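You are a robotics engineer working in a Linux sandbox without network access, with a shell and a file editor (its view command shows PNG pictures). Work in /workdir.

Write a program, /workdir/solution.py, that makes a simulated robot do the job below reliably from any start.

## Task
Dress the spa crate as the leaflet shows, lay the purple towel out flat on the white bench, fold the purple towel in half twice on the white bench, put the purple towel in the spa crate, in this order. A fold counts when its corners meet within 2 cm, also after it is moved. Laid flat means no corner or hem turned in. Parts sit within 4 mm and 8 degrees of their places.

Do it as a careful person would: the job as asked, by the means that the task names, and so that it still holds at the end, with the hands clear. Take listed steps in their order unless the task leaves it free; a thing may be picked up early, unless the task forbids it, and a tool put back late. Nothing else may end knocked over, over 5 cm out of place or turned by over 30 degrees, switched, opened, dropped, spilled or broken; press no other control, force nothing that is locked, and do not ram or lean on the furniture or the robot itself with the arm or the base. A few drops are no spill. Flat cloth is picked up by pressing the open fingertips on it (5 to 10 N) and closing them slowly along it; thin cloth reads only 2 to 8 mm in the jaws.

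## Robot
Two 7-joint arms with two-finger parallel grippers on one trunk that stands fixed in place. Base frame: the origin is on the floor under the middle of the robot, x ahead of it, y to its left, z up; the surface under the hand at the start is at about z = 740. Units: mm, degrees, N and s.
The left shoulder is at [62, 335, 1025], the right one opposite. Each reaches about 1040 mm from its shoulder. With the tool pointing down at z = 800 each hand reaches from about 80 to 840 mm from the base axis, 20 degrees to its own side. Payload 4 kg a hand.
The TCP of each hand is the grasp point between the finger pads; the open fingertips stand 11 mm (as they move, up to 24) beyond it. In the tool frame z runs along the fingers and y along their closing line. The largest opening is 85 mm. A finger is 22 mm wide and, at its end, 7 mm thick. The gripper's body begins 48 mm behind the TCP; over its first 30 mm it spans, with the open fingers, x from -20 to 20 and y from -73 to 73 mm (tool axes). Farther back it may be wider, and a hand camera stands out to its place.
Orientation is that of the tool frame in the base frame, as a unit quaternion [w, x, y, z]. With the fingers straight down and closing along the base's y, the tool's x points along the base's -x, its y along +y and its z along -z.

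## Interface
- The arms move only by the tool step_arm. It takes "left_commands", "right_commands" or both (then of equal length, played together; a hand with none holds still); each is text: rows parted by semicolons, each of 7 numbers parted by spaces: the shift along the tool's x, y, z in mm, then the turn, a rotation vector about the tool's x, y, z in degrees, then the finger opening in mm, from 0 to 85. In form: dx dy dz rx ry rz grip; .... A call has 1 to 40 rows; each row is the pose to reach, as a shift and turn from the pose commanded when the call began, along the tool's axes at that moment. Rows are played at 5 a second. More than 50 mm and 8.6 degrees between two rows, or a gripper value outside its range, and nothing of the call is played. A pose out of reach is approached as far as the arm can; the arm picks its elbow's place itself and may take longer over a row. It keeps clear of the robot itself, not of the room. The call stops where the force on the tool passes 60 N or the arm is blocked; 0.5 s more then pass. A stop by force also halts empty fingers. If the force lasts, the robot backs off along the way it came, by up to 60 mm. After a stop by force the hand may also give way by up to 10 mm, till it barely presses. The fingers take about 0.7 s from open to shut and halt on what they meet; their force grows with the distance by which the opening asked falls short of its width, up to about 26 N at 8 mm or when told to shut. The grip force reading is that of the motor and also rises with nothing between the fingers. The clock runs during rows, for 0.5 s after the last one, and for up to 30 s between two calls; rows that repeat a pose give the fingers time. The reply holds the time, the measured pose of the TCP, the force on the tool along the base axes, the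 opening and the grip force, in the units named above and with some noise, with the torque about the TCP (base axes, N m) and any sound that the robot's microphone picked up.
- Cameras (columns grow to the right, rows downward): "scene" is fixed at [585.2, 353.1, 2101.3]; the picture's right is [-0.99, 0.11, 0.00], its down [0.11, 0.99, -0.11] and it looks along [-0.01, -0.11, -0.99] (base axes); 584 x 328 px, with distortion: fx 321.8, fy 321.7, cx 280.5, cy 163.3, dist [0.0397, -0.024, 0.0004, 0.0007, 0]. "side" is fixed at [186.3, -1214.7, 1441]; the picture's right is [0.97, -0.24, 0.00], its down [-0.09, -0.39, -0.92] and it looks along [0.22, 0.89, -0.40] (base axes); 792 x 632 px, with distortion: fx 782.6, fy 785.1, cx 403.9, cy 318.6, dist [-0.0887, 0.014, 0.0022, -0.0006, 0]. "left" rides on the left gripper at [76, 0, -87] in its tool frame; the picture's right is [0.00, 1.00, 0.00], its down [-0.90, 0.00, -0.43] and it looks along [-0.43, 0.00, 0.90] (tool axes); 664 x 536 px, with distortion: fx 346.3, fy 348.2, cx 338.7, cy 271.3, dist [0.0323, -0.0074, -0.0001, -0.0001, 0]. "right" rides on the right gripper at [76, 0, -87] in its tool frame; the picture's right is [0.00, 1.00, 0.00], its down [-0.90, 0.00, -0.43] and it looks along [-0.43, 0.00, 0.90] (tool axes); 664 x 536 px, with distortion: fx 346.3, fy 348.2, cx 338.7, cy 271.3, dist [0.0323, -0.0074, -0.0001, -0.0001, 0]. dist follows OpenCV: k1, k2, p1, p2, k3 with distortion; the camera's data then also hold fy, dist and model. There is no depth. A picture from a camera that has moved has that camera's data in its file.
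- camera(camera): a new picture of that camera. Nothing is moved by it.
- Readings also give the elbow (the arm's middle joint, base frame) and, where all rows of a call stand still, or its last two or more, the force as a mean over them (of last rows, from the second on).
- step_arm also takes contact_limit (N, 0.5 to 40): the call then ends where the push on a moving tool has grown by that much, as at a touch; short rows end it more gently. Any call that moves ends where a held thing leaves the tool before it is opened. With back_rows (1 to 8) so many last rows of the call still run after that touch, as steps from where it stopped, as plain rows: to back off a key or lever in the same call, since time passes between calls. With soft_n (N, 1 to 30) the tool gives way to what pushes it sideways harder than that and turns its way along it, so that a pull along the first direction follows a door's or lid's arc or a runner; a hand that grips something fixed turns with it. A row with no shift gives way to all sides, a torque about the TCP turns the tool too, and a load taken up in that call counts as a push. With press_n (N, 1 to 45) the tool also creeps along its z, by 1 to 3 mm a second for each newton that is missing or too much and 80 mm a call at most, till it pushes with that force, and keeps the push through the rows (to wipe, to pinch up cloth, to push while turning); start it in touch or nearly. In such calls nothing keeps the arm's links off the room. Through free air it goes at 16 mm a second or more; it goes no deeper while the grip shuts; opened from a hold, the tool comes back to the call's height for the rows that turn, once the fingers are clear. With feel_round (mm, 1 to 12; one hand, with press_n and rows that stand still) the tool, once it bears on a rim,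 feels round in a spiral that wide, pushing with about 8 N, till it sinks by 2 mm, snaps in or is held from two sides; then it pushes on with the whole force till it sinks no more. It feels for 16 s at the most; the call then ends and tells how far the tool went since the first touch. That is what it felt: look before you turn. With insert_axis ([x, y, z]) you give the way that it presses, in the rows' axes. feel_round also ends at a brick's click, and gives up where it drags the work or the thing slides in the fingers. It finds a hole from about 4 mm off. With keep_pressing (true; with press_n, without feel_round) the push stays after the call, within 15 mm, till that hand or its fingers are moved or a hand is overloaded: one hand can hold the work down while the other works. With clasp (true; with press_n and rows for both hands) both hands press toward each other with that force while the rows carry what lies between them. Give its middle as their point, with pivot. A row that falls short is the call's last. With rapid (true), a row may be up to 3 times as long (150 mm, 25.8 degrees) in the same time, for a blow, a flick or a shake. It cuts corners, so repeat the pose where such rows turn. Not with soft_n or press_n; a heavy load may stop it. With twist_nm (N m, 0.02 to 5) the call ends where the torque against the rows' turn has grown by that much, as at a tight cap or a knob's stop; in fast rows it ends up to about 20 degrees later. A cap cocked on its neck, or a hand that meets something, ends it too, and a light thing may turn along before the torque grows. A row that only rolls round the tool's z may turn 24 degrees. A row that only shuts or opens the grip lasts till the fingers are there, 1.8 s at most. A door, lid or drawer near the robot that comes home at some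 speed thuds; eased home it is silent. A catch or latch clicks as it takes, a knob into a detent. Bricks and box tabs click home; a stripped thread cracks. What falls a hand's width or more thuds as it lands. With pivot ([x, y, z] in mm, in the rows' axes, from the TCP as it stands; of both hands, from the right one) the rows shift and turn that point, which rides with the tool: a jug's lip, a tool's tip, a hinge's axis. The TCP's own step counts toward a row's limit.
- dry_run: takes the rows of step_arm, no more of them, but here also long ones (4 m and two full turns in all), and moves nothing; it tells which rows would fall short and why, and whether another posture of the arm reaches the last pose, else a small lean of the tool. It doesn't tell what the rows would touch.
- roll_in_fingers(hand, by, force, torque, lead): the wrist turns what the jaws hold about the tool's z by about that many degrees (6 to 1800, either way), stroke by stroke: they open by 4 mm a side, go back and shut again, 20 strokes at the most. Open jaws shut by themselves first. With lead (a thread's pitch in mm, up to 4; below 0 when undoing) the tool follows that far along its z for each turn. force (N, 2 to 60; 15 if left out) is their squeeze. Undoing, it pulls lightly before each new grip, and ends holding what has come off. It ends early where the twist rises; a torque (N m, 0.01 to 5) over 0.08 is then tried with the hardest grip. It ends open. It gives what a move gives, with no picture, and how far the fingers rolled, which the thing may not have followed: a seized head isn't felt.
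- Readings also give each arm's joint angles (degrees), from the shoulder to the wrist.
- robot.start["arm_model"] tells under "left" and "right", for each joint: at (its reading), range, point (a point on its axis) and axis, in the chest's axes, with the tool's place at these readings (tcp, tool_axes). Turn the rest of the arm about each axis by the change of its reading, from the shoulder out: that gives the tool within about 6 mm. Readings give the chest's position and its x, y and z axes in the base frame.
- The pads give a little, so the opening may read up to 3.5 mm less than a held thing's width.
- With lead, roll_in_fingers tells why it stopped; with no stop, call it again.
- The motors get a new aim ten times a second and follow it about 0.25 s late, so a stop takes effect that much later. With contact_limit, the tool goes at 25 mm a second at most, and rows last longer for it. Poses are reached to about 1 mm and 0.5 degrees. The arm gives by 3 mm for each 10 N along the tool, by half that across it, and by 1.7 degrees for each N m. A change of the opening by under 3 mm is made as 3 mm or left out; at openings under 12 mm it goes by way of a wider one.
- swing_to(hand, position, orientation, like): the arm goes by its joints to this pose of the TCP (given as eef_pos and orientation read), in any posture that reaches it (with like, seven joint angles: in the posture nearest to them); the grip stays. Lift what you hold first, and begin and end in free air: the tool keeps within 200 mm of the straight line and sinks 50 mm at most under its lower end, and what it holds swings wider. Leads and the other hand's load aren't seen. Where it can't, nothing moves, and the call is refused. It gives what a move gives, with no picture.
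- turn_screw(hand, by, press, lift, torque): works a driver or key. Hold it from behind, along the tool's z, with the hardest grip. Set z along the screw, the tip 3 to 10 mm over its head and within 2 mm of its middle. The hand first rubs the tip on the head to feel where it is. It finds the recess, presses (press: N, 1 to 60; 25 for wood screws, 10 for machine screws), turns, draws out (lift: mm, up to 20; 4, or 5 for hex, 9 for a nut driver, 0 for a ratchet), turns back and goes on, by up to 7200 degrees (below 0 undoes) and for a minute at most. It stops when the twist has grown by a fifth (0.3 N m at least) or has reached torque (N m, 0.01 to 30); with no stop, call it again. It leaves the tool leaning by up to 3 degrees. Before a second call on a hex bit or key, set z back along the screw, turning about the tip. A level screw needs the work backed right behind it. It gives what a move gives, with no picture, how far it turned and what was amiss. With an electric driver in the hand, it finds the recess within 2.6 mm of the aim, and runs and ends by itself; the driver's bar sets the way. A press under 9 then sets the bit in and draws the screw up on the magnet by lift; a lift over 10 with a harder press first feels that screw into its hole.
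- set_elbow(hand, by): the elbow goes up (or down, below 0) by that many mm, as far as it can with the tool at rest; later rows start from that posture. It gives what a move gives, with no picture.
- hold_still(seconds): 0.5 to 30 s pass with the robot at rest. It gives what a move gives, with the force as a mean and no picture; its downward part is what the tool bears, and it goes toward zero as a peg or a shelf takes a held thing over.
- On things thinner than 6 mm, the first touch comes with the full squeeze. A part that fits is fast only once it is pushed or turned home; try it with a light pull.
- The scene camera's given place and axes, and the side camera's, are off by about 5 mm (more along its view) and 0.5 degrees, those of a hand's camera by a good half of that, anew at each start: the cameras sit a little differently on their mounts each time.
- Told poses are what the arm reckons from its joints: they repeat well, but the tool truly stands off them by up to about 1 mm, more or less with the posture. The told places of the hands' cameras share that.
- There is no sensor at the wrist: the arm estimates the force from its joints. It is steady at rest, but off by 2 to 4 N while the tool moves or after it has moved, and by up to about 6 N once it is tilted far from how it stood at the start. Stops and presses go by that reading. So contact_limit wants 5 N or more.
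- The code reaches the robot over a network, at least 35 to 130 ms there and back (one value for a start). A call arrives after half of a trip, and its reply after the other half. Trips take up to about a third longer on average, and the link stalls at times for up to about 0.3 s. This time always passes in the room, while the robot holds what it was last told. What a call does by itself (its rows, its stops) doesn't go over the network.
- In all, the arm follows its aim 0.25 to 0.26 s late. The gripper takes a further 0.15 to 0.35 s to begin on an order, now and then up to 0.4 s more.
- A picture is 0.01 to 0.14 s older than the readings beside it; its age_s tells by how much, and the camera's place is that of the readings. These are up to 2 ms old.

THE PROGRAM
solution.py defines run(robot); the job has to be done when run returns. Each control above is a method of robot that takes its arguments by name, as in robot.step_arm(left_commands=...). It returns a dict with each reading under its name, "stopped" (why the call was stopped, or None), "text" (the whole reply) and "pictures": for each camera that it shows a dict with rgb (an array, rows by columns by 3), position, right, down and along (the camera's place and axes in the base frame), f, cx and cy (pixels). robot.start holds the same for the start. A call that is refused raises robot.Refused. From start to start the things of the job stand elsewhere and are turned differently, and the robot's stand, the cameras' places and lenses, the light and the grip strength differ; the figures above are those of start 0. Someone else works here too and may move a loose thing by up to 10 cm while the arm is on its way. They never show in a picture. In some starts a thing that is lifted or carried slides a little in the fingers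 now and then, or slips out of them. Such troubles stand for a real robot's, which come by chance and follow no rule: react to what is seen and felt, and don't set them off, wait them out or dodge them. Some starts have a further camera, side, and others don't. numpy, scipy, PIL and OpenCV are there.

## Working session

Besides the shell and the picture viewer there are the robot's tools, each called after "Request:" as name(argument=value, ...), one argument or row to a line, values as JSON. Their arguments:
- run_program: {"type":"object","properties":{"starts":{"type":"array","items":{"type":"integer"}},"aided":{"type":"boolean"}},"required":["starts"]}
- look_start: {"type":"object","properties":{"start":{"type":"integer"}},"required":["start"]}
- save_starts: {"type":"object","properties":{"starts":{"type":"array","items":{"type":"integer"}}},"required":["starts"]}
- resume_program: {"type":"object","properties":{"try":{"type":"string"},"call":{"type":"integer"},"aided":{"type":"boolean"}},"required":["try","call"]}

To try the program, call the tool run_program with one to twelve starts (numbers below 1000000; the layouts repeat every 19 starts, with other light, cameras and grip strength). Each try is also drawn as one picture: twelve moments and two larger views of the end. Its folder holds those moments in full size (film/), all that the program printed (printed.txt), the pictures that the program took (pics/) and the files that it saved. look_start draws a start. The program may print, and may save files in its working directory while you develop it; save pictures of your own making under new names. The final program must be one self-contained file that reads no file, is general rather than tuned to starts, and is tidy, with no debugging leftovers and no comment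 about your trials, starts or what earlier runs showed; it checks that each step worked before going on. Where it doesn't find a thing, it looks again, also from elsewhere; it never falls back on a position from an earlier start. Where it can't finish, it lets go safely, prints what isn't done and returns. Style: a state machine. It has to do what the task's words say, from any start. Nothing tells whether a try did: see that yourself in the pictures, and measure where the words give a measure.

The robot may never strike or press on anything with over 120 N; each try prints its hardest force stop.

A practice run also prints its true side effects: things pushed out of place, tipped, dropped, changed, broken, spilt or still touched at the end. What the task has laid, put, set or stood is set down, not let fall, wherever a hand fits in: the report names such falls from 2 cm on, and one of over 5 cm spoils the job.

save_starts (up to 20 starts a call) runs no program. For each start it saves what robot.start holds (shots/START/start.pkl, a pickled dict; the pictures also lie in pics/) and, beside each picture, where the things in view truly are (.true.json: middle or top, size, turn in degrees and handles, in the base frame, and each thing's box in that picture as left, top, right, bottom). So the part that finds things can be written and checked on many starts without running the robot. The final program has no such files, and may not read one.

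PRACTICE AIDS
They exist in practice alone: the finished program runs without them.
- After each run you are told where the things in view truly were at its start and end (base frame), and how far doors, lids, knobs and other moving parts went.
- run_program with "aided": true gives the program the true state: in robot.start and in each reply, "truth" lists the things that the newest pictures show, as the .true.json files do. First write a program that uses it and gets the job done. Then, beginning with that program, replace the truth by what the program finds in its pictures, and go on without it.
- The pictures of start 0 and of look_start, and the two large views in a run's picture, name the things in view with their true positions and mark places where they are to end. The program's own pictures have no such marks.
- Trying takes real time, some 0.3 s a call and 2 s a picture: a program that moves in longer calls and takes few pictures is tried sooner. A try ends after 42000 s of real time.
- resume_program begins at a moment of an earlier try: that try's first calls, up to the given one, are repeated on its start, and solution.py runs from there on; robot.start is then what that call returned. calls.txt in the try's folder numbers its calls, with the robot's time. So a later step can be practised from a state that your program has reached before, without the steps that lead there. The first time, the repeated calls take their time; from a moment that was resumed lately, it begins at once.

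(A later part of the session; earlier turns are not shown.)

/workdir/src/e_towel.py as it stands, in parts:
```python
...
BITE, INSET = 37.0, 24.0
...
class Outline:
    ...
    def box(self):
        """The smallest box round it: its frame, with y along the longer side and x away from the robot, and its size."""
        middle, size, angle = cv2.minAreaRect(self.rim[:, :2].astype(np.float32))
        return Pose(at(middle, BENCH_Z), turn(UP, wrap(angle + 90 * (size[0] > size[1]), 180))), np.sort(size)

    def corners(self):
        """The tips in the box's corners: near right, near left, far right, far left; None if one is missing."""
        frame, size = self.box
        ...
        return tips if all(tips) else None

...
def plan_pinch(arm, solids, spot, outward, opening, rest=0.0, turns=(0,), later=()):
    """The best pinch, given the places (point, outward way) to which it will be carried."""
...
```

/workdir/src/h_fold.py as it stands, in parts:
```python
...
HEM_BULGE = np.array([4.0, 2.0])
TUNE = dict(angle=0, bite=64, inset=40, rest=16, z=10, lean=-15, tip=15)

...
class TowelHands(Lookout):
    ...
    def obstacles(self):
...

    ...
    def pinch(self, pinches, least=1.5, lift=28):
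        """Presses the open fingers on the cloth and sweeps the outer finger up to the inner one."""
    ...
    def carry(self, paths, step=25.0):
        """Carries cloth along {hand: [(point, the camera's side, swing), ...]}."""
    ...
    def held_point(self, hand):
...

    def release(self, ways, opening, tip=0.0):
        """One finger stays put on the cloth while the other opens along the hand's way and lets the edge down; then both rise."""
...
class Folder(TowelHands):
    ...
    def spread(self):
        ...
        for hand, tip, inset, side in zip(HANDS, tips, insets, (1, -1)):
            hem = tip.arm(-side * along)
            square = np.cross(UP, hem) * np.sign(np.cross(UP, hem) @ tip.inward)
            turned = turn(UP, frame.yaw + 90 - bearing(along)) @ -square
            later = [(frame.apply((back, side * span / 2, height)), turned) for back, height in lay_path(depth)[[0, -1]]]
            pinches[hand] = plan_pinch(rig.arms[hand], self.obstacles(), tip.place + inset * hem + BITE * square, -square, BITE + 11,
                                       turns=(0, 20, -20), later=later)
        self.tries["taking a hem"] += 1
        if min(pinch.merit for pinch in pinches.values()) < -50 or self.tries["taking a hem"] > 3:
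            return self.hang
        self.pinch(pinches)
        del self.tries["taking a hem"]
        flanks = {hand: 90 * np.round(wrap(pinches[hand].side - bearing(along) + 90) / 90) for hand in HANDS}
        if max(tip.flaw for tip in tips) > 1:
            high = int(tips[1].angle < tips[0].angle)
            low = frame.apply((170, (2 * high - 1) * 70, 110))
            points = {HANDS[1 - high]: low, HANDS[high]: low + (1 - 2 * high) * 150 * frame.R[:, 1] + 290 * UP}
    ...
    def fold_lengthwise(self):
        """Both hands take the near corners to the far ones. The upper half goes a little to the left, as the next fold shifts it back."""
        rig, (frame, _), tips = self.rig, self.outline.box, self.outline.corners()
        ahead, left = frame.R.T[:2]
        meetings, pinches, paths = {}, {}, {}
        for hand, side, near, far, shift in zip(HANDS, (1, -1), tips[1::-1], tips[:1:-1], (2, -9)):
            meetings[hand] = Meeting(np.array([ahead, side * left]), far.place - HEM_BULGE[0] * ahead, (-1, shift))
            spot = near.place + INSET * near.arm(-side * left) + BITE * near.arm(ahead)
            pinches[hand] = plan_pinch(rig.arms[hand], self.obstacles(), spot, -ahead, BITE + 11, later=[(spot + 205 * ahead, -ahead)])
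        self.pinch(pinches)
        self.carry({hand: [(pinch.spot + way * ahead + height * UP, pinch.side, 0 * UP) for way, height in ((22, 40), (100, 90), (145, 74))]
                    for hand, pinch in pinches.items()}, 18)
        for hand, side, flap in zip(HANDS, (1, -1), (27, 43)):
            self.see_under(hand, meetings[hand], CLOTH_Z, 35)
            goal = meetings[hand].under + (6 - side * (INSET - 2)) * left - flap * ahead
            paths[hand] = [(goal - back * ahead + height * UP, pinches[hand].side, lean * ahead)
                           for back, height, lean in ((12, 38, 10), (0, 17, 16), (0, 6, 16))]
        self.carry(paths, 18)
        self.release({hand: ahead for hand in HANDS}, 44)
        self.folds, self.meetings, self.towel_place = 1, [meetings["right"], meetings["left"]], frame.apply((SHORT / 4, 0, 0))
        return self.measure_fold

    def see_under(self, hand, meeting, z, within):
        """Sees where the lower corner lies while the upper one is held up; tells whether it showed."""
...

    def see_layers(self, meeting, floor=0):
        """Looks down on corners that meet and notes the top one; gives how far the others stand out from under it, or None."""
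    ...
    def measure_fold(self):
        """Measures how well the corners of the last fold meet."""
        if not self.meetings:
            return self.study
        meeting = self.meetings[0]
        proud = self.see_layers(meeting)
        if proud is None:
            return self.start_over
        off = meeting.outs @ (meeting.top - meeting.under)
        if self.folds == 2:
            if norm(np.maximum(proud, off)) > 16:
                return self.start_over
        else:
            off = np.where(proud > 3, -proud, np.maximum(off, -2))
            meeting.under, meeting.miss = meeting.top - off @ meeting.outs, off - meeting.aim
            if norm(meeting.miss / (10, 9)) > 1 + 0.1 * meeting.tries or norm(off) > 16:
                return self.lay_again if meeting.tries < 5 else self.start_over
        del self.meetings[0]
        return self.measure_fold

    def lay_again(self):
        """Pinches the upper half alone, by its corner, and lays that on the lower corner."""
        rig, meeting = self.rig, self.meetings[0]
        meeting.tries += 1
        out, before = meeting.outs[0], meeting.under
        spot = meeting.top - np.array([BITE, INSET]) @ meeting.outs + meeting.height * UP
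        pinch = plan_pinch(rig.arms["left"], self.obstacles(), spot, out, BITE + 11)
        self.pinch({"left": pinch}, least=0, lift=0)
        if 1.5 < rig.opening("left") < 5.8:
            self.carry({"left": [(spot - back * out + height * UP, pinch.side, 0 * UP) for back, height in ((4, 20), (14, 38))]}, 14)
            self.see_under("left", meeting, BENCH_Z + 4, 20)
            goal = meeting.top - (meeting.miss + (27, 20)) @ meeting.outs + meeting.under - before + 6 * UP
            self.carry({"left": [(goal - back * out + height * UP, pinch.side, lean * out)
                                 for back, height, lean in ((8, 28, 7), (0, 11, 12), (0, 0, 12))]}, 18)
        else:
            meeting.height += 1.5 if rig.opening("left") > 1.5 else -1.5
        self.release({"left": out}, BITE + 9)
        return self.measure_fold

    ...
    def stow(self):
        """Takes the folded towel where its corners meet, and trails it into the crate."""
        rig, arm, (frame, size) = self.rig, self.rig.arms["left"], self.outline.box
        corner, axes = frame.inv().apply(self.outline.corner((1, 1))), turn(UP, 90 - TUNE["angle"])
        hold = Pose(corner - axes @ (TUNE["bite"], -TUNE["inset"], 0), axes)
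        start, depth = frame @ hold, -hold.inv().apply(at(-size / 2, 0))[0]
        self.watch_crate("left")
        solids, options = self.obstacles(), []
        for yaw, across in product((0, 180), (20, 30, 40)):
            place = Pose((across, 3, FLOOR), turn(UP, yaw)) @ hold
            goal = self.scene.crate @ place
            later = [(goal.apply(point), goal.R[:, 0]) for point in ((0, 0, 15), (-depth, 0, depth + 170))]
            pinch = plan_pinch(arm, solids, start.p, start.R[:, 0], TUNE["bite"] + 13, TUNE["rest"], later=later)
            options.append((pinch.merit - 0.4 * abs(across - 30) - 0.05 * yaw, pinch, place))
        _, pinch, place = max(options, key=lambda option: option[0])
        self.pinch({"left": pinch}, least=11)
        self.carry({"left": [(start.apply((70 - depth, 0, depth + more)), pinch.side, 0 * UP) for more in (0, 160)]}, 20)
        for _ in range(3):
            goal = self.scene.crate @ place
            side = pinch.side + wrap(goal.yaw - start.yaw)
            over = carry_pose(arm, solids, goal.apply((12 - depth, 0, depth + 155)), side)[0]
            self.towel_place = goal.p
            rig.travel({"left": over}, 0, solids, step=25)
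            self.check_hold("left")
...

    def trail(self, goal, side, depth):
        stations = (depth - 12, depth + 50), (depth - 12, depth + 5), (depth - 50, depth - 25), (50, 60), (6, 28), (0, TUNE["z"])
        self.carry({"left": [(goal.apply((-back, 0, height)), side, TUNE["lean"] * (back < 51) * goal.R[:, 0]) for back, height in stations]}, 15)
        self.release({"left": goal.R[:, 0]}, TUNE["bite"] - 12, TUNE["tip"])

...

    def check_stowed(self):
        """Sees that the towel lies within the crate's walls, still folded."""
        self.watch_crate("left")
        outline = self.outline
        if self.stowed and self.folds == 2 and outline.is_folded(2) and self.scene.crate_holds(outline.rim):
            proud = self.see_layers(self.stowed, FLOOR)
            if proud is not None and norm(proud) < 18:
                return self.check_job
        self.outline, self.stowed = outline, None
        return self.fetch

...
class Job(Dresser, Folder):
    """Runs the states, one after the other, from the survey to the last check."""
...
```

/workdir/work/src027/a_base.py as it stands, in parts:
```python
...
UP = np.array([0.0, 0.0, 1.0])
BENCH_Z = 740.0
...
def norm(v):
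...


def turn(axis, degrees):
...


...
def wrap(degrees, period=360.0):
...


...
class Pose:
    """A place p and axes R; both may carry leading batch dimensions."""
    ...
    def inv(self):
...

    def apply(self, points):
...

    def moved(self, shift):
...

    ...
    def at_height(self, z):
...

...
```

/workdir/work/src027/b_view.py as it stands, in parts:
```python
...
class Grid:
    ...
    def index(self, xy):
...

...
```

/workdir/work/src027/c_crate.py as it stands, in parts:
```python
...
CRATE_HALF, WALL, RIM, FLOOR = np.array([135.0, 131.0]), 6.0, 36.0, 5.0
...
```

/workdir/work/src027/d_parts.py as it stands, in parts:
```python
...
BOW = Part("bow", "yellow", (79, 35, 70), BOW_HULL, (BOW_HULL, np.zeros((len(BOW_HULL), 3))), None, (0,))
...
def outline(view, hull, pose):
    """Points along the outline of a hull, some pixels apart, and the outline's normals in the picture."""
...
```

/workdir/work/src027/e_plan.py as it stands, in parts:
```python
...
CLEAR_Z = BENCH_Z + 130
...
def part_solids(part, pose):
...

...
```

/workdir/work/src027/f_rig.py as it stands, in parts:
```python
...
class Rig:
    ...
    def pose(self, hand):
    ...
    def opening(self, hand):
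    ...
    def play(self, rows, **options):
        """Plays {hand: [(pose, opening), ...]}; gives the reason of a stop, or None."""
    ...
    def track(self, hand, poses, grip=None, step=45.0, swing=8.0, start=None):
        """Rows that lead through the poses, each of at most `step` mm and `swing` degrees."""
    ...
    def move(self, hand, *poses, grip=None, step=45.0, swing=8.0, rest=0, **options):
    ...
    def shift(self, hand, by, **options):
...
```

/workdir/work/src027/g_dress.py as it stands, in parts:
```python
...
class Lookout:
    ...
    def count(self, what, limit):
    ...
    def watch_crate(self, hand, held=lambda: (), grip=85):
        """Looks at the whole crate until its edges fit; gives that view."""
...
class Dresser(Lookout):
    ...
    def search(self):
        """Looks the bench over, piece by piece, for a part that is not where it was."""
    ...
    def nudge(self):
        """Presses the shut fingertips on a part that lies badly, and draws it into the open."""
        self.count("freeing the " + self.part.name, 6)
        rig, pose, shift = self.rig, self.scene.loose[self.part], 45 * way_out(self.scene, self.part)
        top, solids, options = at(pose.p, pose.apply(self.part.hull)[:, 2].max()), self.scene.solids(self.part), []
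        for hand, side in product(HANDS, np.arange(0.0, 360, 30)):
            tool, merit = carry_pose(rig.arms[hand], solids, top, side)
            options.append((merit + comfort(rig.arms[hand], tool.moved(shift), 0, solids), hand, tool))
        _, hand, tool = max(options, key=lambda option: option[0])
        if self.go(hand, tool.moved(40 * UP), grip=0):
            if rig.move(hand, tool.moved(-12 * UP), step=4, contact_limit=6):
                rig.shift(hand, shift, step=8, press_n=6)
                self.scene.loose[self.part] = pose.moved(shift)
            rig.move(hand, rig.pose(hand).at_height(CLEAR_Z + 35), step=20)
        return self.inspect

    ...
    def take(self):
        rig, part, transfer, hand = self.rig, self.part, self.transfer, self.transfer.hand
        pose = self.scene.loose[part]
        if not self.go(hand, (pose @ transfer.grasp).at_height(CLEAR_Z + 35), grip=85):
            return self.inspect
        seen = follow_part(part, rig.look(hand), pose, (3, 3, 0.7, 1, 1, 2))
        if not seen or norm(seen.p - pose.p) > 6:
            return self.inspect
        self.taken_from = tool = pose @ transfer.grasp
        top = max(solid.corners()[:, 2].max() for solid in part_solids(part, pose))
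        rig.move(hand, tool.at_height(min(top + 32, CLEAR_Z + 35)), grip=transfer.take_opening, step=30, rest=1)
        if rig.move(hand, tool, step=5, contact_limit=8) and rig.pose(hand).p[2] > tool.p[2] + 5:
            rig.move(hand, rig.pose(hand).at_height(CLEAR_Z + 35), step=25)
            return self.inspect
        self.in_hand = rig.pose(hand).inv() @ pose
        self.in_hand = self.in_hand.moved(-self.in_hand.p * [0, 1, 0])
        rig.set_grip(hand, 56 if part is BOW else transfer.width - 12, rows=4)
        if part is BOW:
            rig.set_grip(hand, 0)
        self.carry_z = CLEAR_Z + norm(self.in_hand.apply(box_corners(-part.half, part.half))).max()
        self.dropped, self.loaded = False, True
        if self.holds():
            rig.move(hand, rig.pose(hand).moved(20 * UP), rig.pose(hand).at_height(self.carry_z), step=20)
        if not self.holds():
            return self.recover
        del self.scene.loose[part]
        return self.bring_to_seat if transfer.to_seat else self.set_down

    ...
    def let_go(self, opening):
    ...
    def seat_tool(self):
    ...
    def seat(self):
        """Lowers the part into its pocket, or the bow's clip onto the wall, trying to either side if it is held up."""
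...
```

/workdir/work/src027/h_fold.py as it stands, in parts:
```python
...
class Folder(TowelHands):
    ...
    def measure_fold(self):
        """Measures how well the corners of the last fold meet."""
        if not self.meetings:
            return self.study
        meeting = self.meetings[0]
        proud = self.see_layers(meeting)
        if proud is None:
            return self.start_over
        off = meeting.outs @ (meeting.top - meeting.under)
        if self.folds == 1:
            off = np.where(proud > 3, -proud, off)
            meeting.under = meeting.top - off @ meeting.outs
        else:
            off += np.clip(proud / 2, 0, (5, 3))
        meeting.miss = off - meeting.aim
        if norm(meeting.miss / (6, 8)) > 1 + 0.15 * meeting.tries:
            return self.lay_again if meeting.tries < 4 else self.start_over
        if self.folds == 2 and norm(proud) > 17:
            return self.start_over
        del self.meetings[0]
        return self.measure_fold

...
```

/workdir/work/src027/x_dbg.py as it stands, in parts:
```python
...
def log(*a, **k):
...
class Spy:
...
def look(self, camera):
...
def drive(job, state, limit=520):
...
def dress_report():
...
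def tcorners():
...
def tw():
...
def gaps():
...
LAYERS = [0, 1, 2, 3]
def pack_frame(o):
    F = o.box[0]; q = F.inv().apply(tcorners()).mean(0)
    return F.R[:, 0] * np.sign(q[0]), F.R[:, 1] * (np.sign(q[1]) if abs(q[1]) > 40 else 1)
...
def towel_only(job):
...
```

```bash
cd /workdir && python - <<'E'
import glob,re
for f in sorted(glob.glob('runs/02[578]_start*/log.txt')):
    strip=None; rd=None; on=False
    for l in open(f):
        m=re.search(r'STRIP far (\S+) near (\S+)',l)
        if m: strip=m.groups()
        if l.startswith('fold_across'): on=True; rd=None
        if on and l.startswith('  pinch'): rd=re.search(r'lean (\S+)',l)[1]+' '+l.strip().rsplit('[',1)[1][:-1]
        m=re.search(r'layers.* f2 try0 TRUE (\S+),(\S+) (\S+),(\S+) (\S+),(\S+) max',l); p=re.search(r'PACK \d+ +(\S+),(\S+) (\S+),(\S+) (\S+),(\S+) z',l)
        if on and rd and strip and (m or p):
            v=[int(x) for x in (m or p).groups()]; y=v[0::2] if m else v[1::2]; x=v[1::2] if m else v[0::2]; n=[int(a) for a in strip[1].split(',')]
            print(f[5:-8].replace('_start',':'),'near',strip[1],rd,'y',y,'x',x,'shear',y[2]-y[1]+n[1]); on=False
E
grep -A2 "^spread #.* t=566" runs/028_start1/log.txt | cut -c1-200
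```

```text
025:1 near +27,-27 0/28 13.1 y [9, 2, 4] x [7, 6, -19] shear -25
025:14 near +9,-13 0/28 8.4 y [17, 30, 23] x [-6, -4, -13] shear -20
025:17 near +9,-11 0/28 7.6 y [6, 19, 15] x [-1, -8, -17] shear -15
025:18 near +10,-14 -5/28 7.7 y [10, 34, 24] x [-4, -5, -10] shear -24
025:3 near +40,-16 0/0 4.0, 0.0 y [-176, 115, 50] x [34, 118, 165] shear -81
025:3 near +22,-8 0/28 7.2 y [8, 7, -7] x [8, 5, -24] shear -22
025:4 near +20,-16 0/28 7.3 y [13, 24, 24] x [0, -10, -31] shear -16
025:5 near +4,-8 0/28 7.6 y [4, 19, 9] x [5, 0, -6] shear -18
025:6 near -4,-18 0/28 7.6 y [4, 18, 6] x [3, 1, -1] shear -30
025:8 near +6,-12 0/28 10.8 y [8, 2, -6] x [6, 1, -7] shear -20
025:9 near +5,-7 0/28 8.0 y [3, 10, -19] x [-6, -6, -1] shear -36
027:22 near -0,-8 0/28 7.5 y [4, 5, -9] x [-5, -7, -7] shear -22
027:23 near +4,-10 -20/28 7.4 y [5, 13, 5] x [-2, -8, -7] shear -18
027:29 near -0,-11 -5/28 8.1 y [2, 3, -11] x [-1, 3, 6] shear -25
027:31 near +1,-8 0/28 8.0 y [4, 11, 5] x [-3, -1, -6] shear -14
027:32 near +6,-19 0/28 7.7 y [9, 14, 8] x [-2, 2, -7] shear -25
027:33 near +5,-23 0/28 6.4 y [7, -11, -21] x [-43, -3, -9] shear -33
028:1 near -1,-11 0/28 8.0 y [2, 2, -19] x [-10, 1, 6] shear -32
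028:12 near -6,-9 -5/28 7.9 y [0, 16, 9] x [-9, -5, 6] shear -16
028:14 near +6,-6 0/28 8.7 y [5, 12, 7] x [-5, 6, 4] shear -11
028:3 near +1,-6 0/28 8.8 y [3, 9, 0] x [-3, 2, 0] shear -15
028:4 near -2,-13 0/28 5.3 y [-1, 6, -18] x [-4, -16, -13] shear -37
028:4 near -10,-9 0/28 7.6 y [-1, -8, -20] x [0, -5, -11] shear -21
028:5 near +7,-10 0/28 8.0 y [7, 9, 0] x [-6, 1, -3] shear -19
028:6 near -5,-11 0/28 10.9 y [-2, 5, -8] x [-8, -10, -2] shear -24
028:8 near -7,-9 0/28 7.9 y [-2, 2, -10] x [3, -1, 9] shear -21
028:9 near +3,-6 0/28 7.6 y [-1, 3, -5] x [8, 5, 4] shear -14
spread #246 t=566 real=3049  
  lay at [333. 528.] -7
    #249 step_arm  ['out of reach'] [] ('r', [303.7, 355.3, 902.9], [-0.9, 0.5, -0.6], 47.7)
```

```bash
cd /workdir && cp exp.py work/exp028.py && cat > tools/ed.py <<'E'
def sub(f,a,b):
    s=open(f).read(); assert s.count(a)==1,(f,a,s.count(a)); open(f,'w').write(s.replace(a,b))
def cut(f,a,b,new):
    s=open(f).read(); i=s.index(a); j=s.index(b,i); open(f,'w').write(s[:i]+new+s[j:])
h,t,g,x='src/h_fold.py','src/e_towel.py','src/g_dress.py','src/x_dbg.py'
E
python - <<'E'
exec(open('tools/ed.py').read())
sub(g,'''                rig.shift(hand, shift, step=8, press_n=6)
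''','''                here = rig.pose(hand)
                rig.play({hand: [(here, 0)] * 8 + rig.track(hand, [here.moved(shift)], step=5)}, press_n=9)
''')
cut(g,"        self.taken_from = tool = pose @ transfer.grasp","        self.in_hand = rig.pose(hand).inv() @ pose",'''        self.taken_from = pose @ transfer.grasp
        over = min(max(solid.corners()[:, 2].max() for solid in part_solids(part, pose)) + 32, CLEAR_Z + 35)
        for aside in (0, 2.5, -2.5):
            tool = self.taken_from.moved(aside * self.taken_from.R[:, 1])
            rig.move(hand, tool.at_height(over), grip=transfer.take_opening, step=30, rest=1)
            if not rig.move(hand, tool, step=5, contact_limit=8) or rig.pose(hand).p[2] < tool.p[2] + 5:
                break
            rig.move(hand, rig.pose(hand).at_height(over), step=25)
        else:
            return self.inspect
''')
sub(h,'self.tries["taking a hem"] > 3','self.tries["taking a hem"] > 2')
sub(h,'''            if norm(np.maximum(proud, off)) > 16:
                return self.start_over
''','''            meeting.miss = np.minimum((7, 3) - proud, 0)
            if proud[0] > TUNE["relay"] and meeting.tries < 2:
                return self.lay_again
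            if norm(np.maximum(proud, off)) > TUNE["gate"]:
                return self.start_over
''')
sub(h,'''        spot = meeting.top - np.array([BITE, INSET]) @ meeting.outs + meeting.height * UP''','''        top = meeting.top + 12 * (self.folds - 1) * UP
        spot = top - np.array([BITE, INSET]) @ meeting.outs + meeting.height * UP''')
sub(h,'''            self.see_under("left", meeting, BENCH_Z + 4, 20)
            goal = meeting.top -''','''            if self.folds == 1:
                self.see_under("left", meeting, BENCH_Z + 4, 20)
            goal = top -''')
sub(h,"tips[:1:-1], (2, -9)):","tips[:1:-1], (2, -10)):")
cut(h,"        corner, axes = frame.inv()","        self.watch_crate(\"left\")\n        solids, options",'''        corner, (hold, depth) = frame.inv().apply(self.outline.corner((1, 1))), self.hold()
        start = frame @ hold
''')
sub(h,"place = Pose((across, 3, FLOOR), turn(UP, yaw)) @ hold","place = Pose((across, 0, FLOOR), turn(UP, yaw)) @ hold.moved(TUNE['on'] * hold.R[:, 0])")
sub(h,'''start.p, start.R[:, 0], TUNE["bite"] + 13, TUNE["rest"], later=later)''','''start.p, start.R[:, 0], min(TUNE["bite"] + 13, 85), TUNE["rest"], later=later)''')
sub(h,'self.pinch({"left": pinch}, least=11)','self.pinch({"left": pinch}, least=8)')
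cut(h,"    def trail(self, goal, side, depth):","    def check_stowed(self):",'''    def hold(self):
        frame, size = self.outline.box
        if TUNE["closed"]:
            return Pose((0, TUNE["bite"] - size[1] / 2, 0), turn(UP, -90)), size[1] - TUNE["bite"]
        corner = frame.inv().apply(self.outline.corner((1, 1)))
        return Pose(corner - (45, TUNE["bite"], 0), turn(UP, 90)), corner[1] - TUNE["bite"] + size[1] / 2

    def trail(self, goal, side, depth):
        stations = ((depth + 4, depth + 50), (depth + 4, depth + 15), (depth - 30, depth - 15), (depth - 70, depth - 48), (45, 62), (8, 30), (0, TUNE["z"]))
        self.carry({"left": [(goal.apply((-back, 0, height)), side, TUNE["lean" if back < 46 else "tilt"] * goal.R[:, 0]) for back, height in stations]}, 15)
        self.release({"left": goal.R[:, 0]}, TUNE["open"], TUNE["tip"])

''')
cut(h,"TUNE = dict(","\n","TUNE = dict(closed=1, bite=52, rest=18, z=14, lean=0, tilt=0, tip=0, open=44, on=12, relay=11, gate=30)")
E
cat > exp.py <<'E'
BASE = dict(TUNE)
VARS = [dict(), dict(tilt=22, lean=8), dict(bite=66, open=52), dict(tilt=-22, lean=-10),
        dict(closed=0, bite=76, rest=16, z=12, lean=-8, tip=12, open=62, on=3)]
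def run(robot):
    global PARTS
    job = Job(Spy(robot)); rig = job.rig; N = Counter()
    if START in (19, 26):
        PARTS = (BOW, *PARTS[:4]); seat, choose = job.seat, job.choose_part
        def miss():
            if N['bow'] < 3:
                N['bow'] += 1; log('PROVOKE bow'); s = (-1) ** (N['bow'] + START); hand = job.transfer.hand; job.tries.clear()
                rig.move(hand, job.seat_tool().at_height(job.carry_z)); rig.move(hand, job.seat_tool().moved(3 * UP + 11 * s * job.scene.crate.R[:, 1]), step=5, contact_limit=8)
                job.scene.seated[BOW] = job.transfer.goal; job.let_go(85); return job.check_part
            return seat()
        def choose_part(): return None if BOW in job.scene.seated else choose()
        miss.__name__ = 'seat'; job.seat, job.choose_part = miss, choose_part
        drive(job, job.survey, 1500); dress_report(); log('END t=%.0f' % job.rig.robot.t); return
    K = [1, 4, 3, 5, 6, 8, 9, 12, 14, 17].index(START); real = job.stow; HOME = []
    def tune(last=False):
        v = (K + N['s']) % 4 if K % 5 or N['s'] % 2 == 0 or last else 4
        TUNE.update(BASE); TUNE.update(VARS[v]); log('VAR', v + 10 * last)
    def bench_stow():
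        tune(); N['s'] += 1; frame = job.outline.box[0]; hold, depth = job.hold(); start = frame @ hold
        p = plan_pinch(rig.arms['left'], job.obstacles(), start.p, start.R[:, 0], min(85, TUNE['bite'] + 13), TUNE['rest'])
        job.pinch({'left': p}, least=6)
        job.carry({'left': [(start.apply((70 - depth, 0, depth + m)), p.side, 0 * UP) for m in (0, 110)]}, 20)
        rig.look('scene'); k = tcorners()[LAYERS] - job.held_point('left'); log('  HELD', *['%.0f,%.0f,%.0f' % tuple(start.R.T @ c + depth * UP * TUNE['closed']) for c in k], 'r%.0f' % rig.opening('left'))
        job.trail(HOME[0] @ hold, p.side + wrap(HOME[0].yaw - frame.yaw), depth)
        return job.study
    def stow():
        if not HOME: HOME[:] = [job.outline.box[0]]
        if rig.robot.t < 600 and N['s'] < 7: return bench_stow
        tune(True)
        return real()
    def done():
        job.watch_crate('left'); job.see_layers(job.stowed, FLOOR)
    job.stow, job.check_stowed = stow, done
    drive(job, towel_only(job), 700); log('END t=%.0f' % job.rig.robot.t, tw(), gaps())
E
python - <<'E'
exec(open('tools/ed.py').read())
sub(x,'''    F = o.box[0]; q = F.inv()''','''    F = o.box[0]; q = F.inv()''')
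E
./build.sh src/x_dbg.py exp.py && python tools/names.py | grep -v unused; sed -n '/    def stow/,/    def hold(self)/p' src/h_fold.py | head -12
```

```text
    def stow(self):
        """Takes the folded towel where its corners meet, and trails it into the crate."""
        rig, arm, (frame, size) = self.rig, self.rig.arms["left"], self.outline.box
        corner, (hold, depth) = frame.inv().apply(self.outline.corner((1, 1))), self.hold()
        start = frame @ hold
        self.watch_crate("left")
        solids, options = self.obstacles(), []
        for yaw, across in product((0, 180), (20, 30, 40)):
            place = Pose((across, 0, FLOOR), turn(UP, yaw)) @ hold.moved(TUNE['on'] * hold.R[:, 0])
            goal = self.scene.crate @ place
            later = [(goal.apply(point), goal.R[:, 0]) for point in ((0, 0, 15), (-depth, 0, depth + 170))]
            pinch = plan_pinch(arm, solids, start.p, start.R[:, 0], min(TUNE["bite"] + 13, 85), TUNE["rest"], later=later)
```

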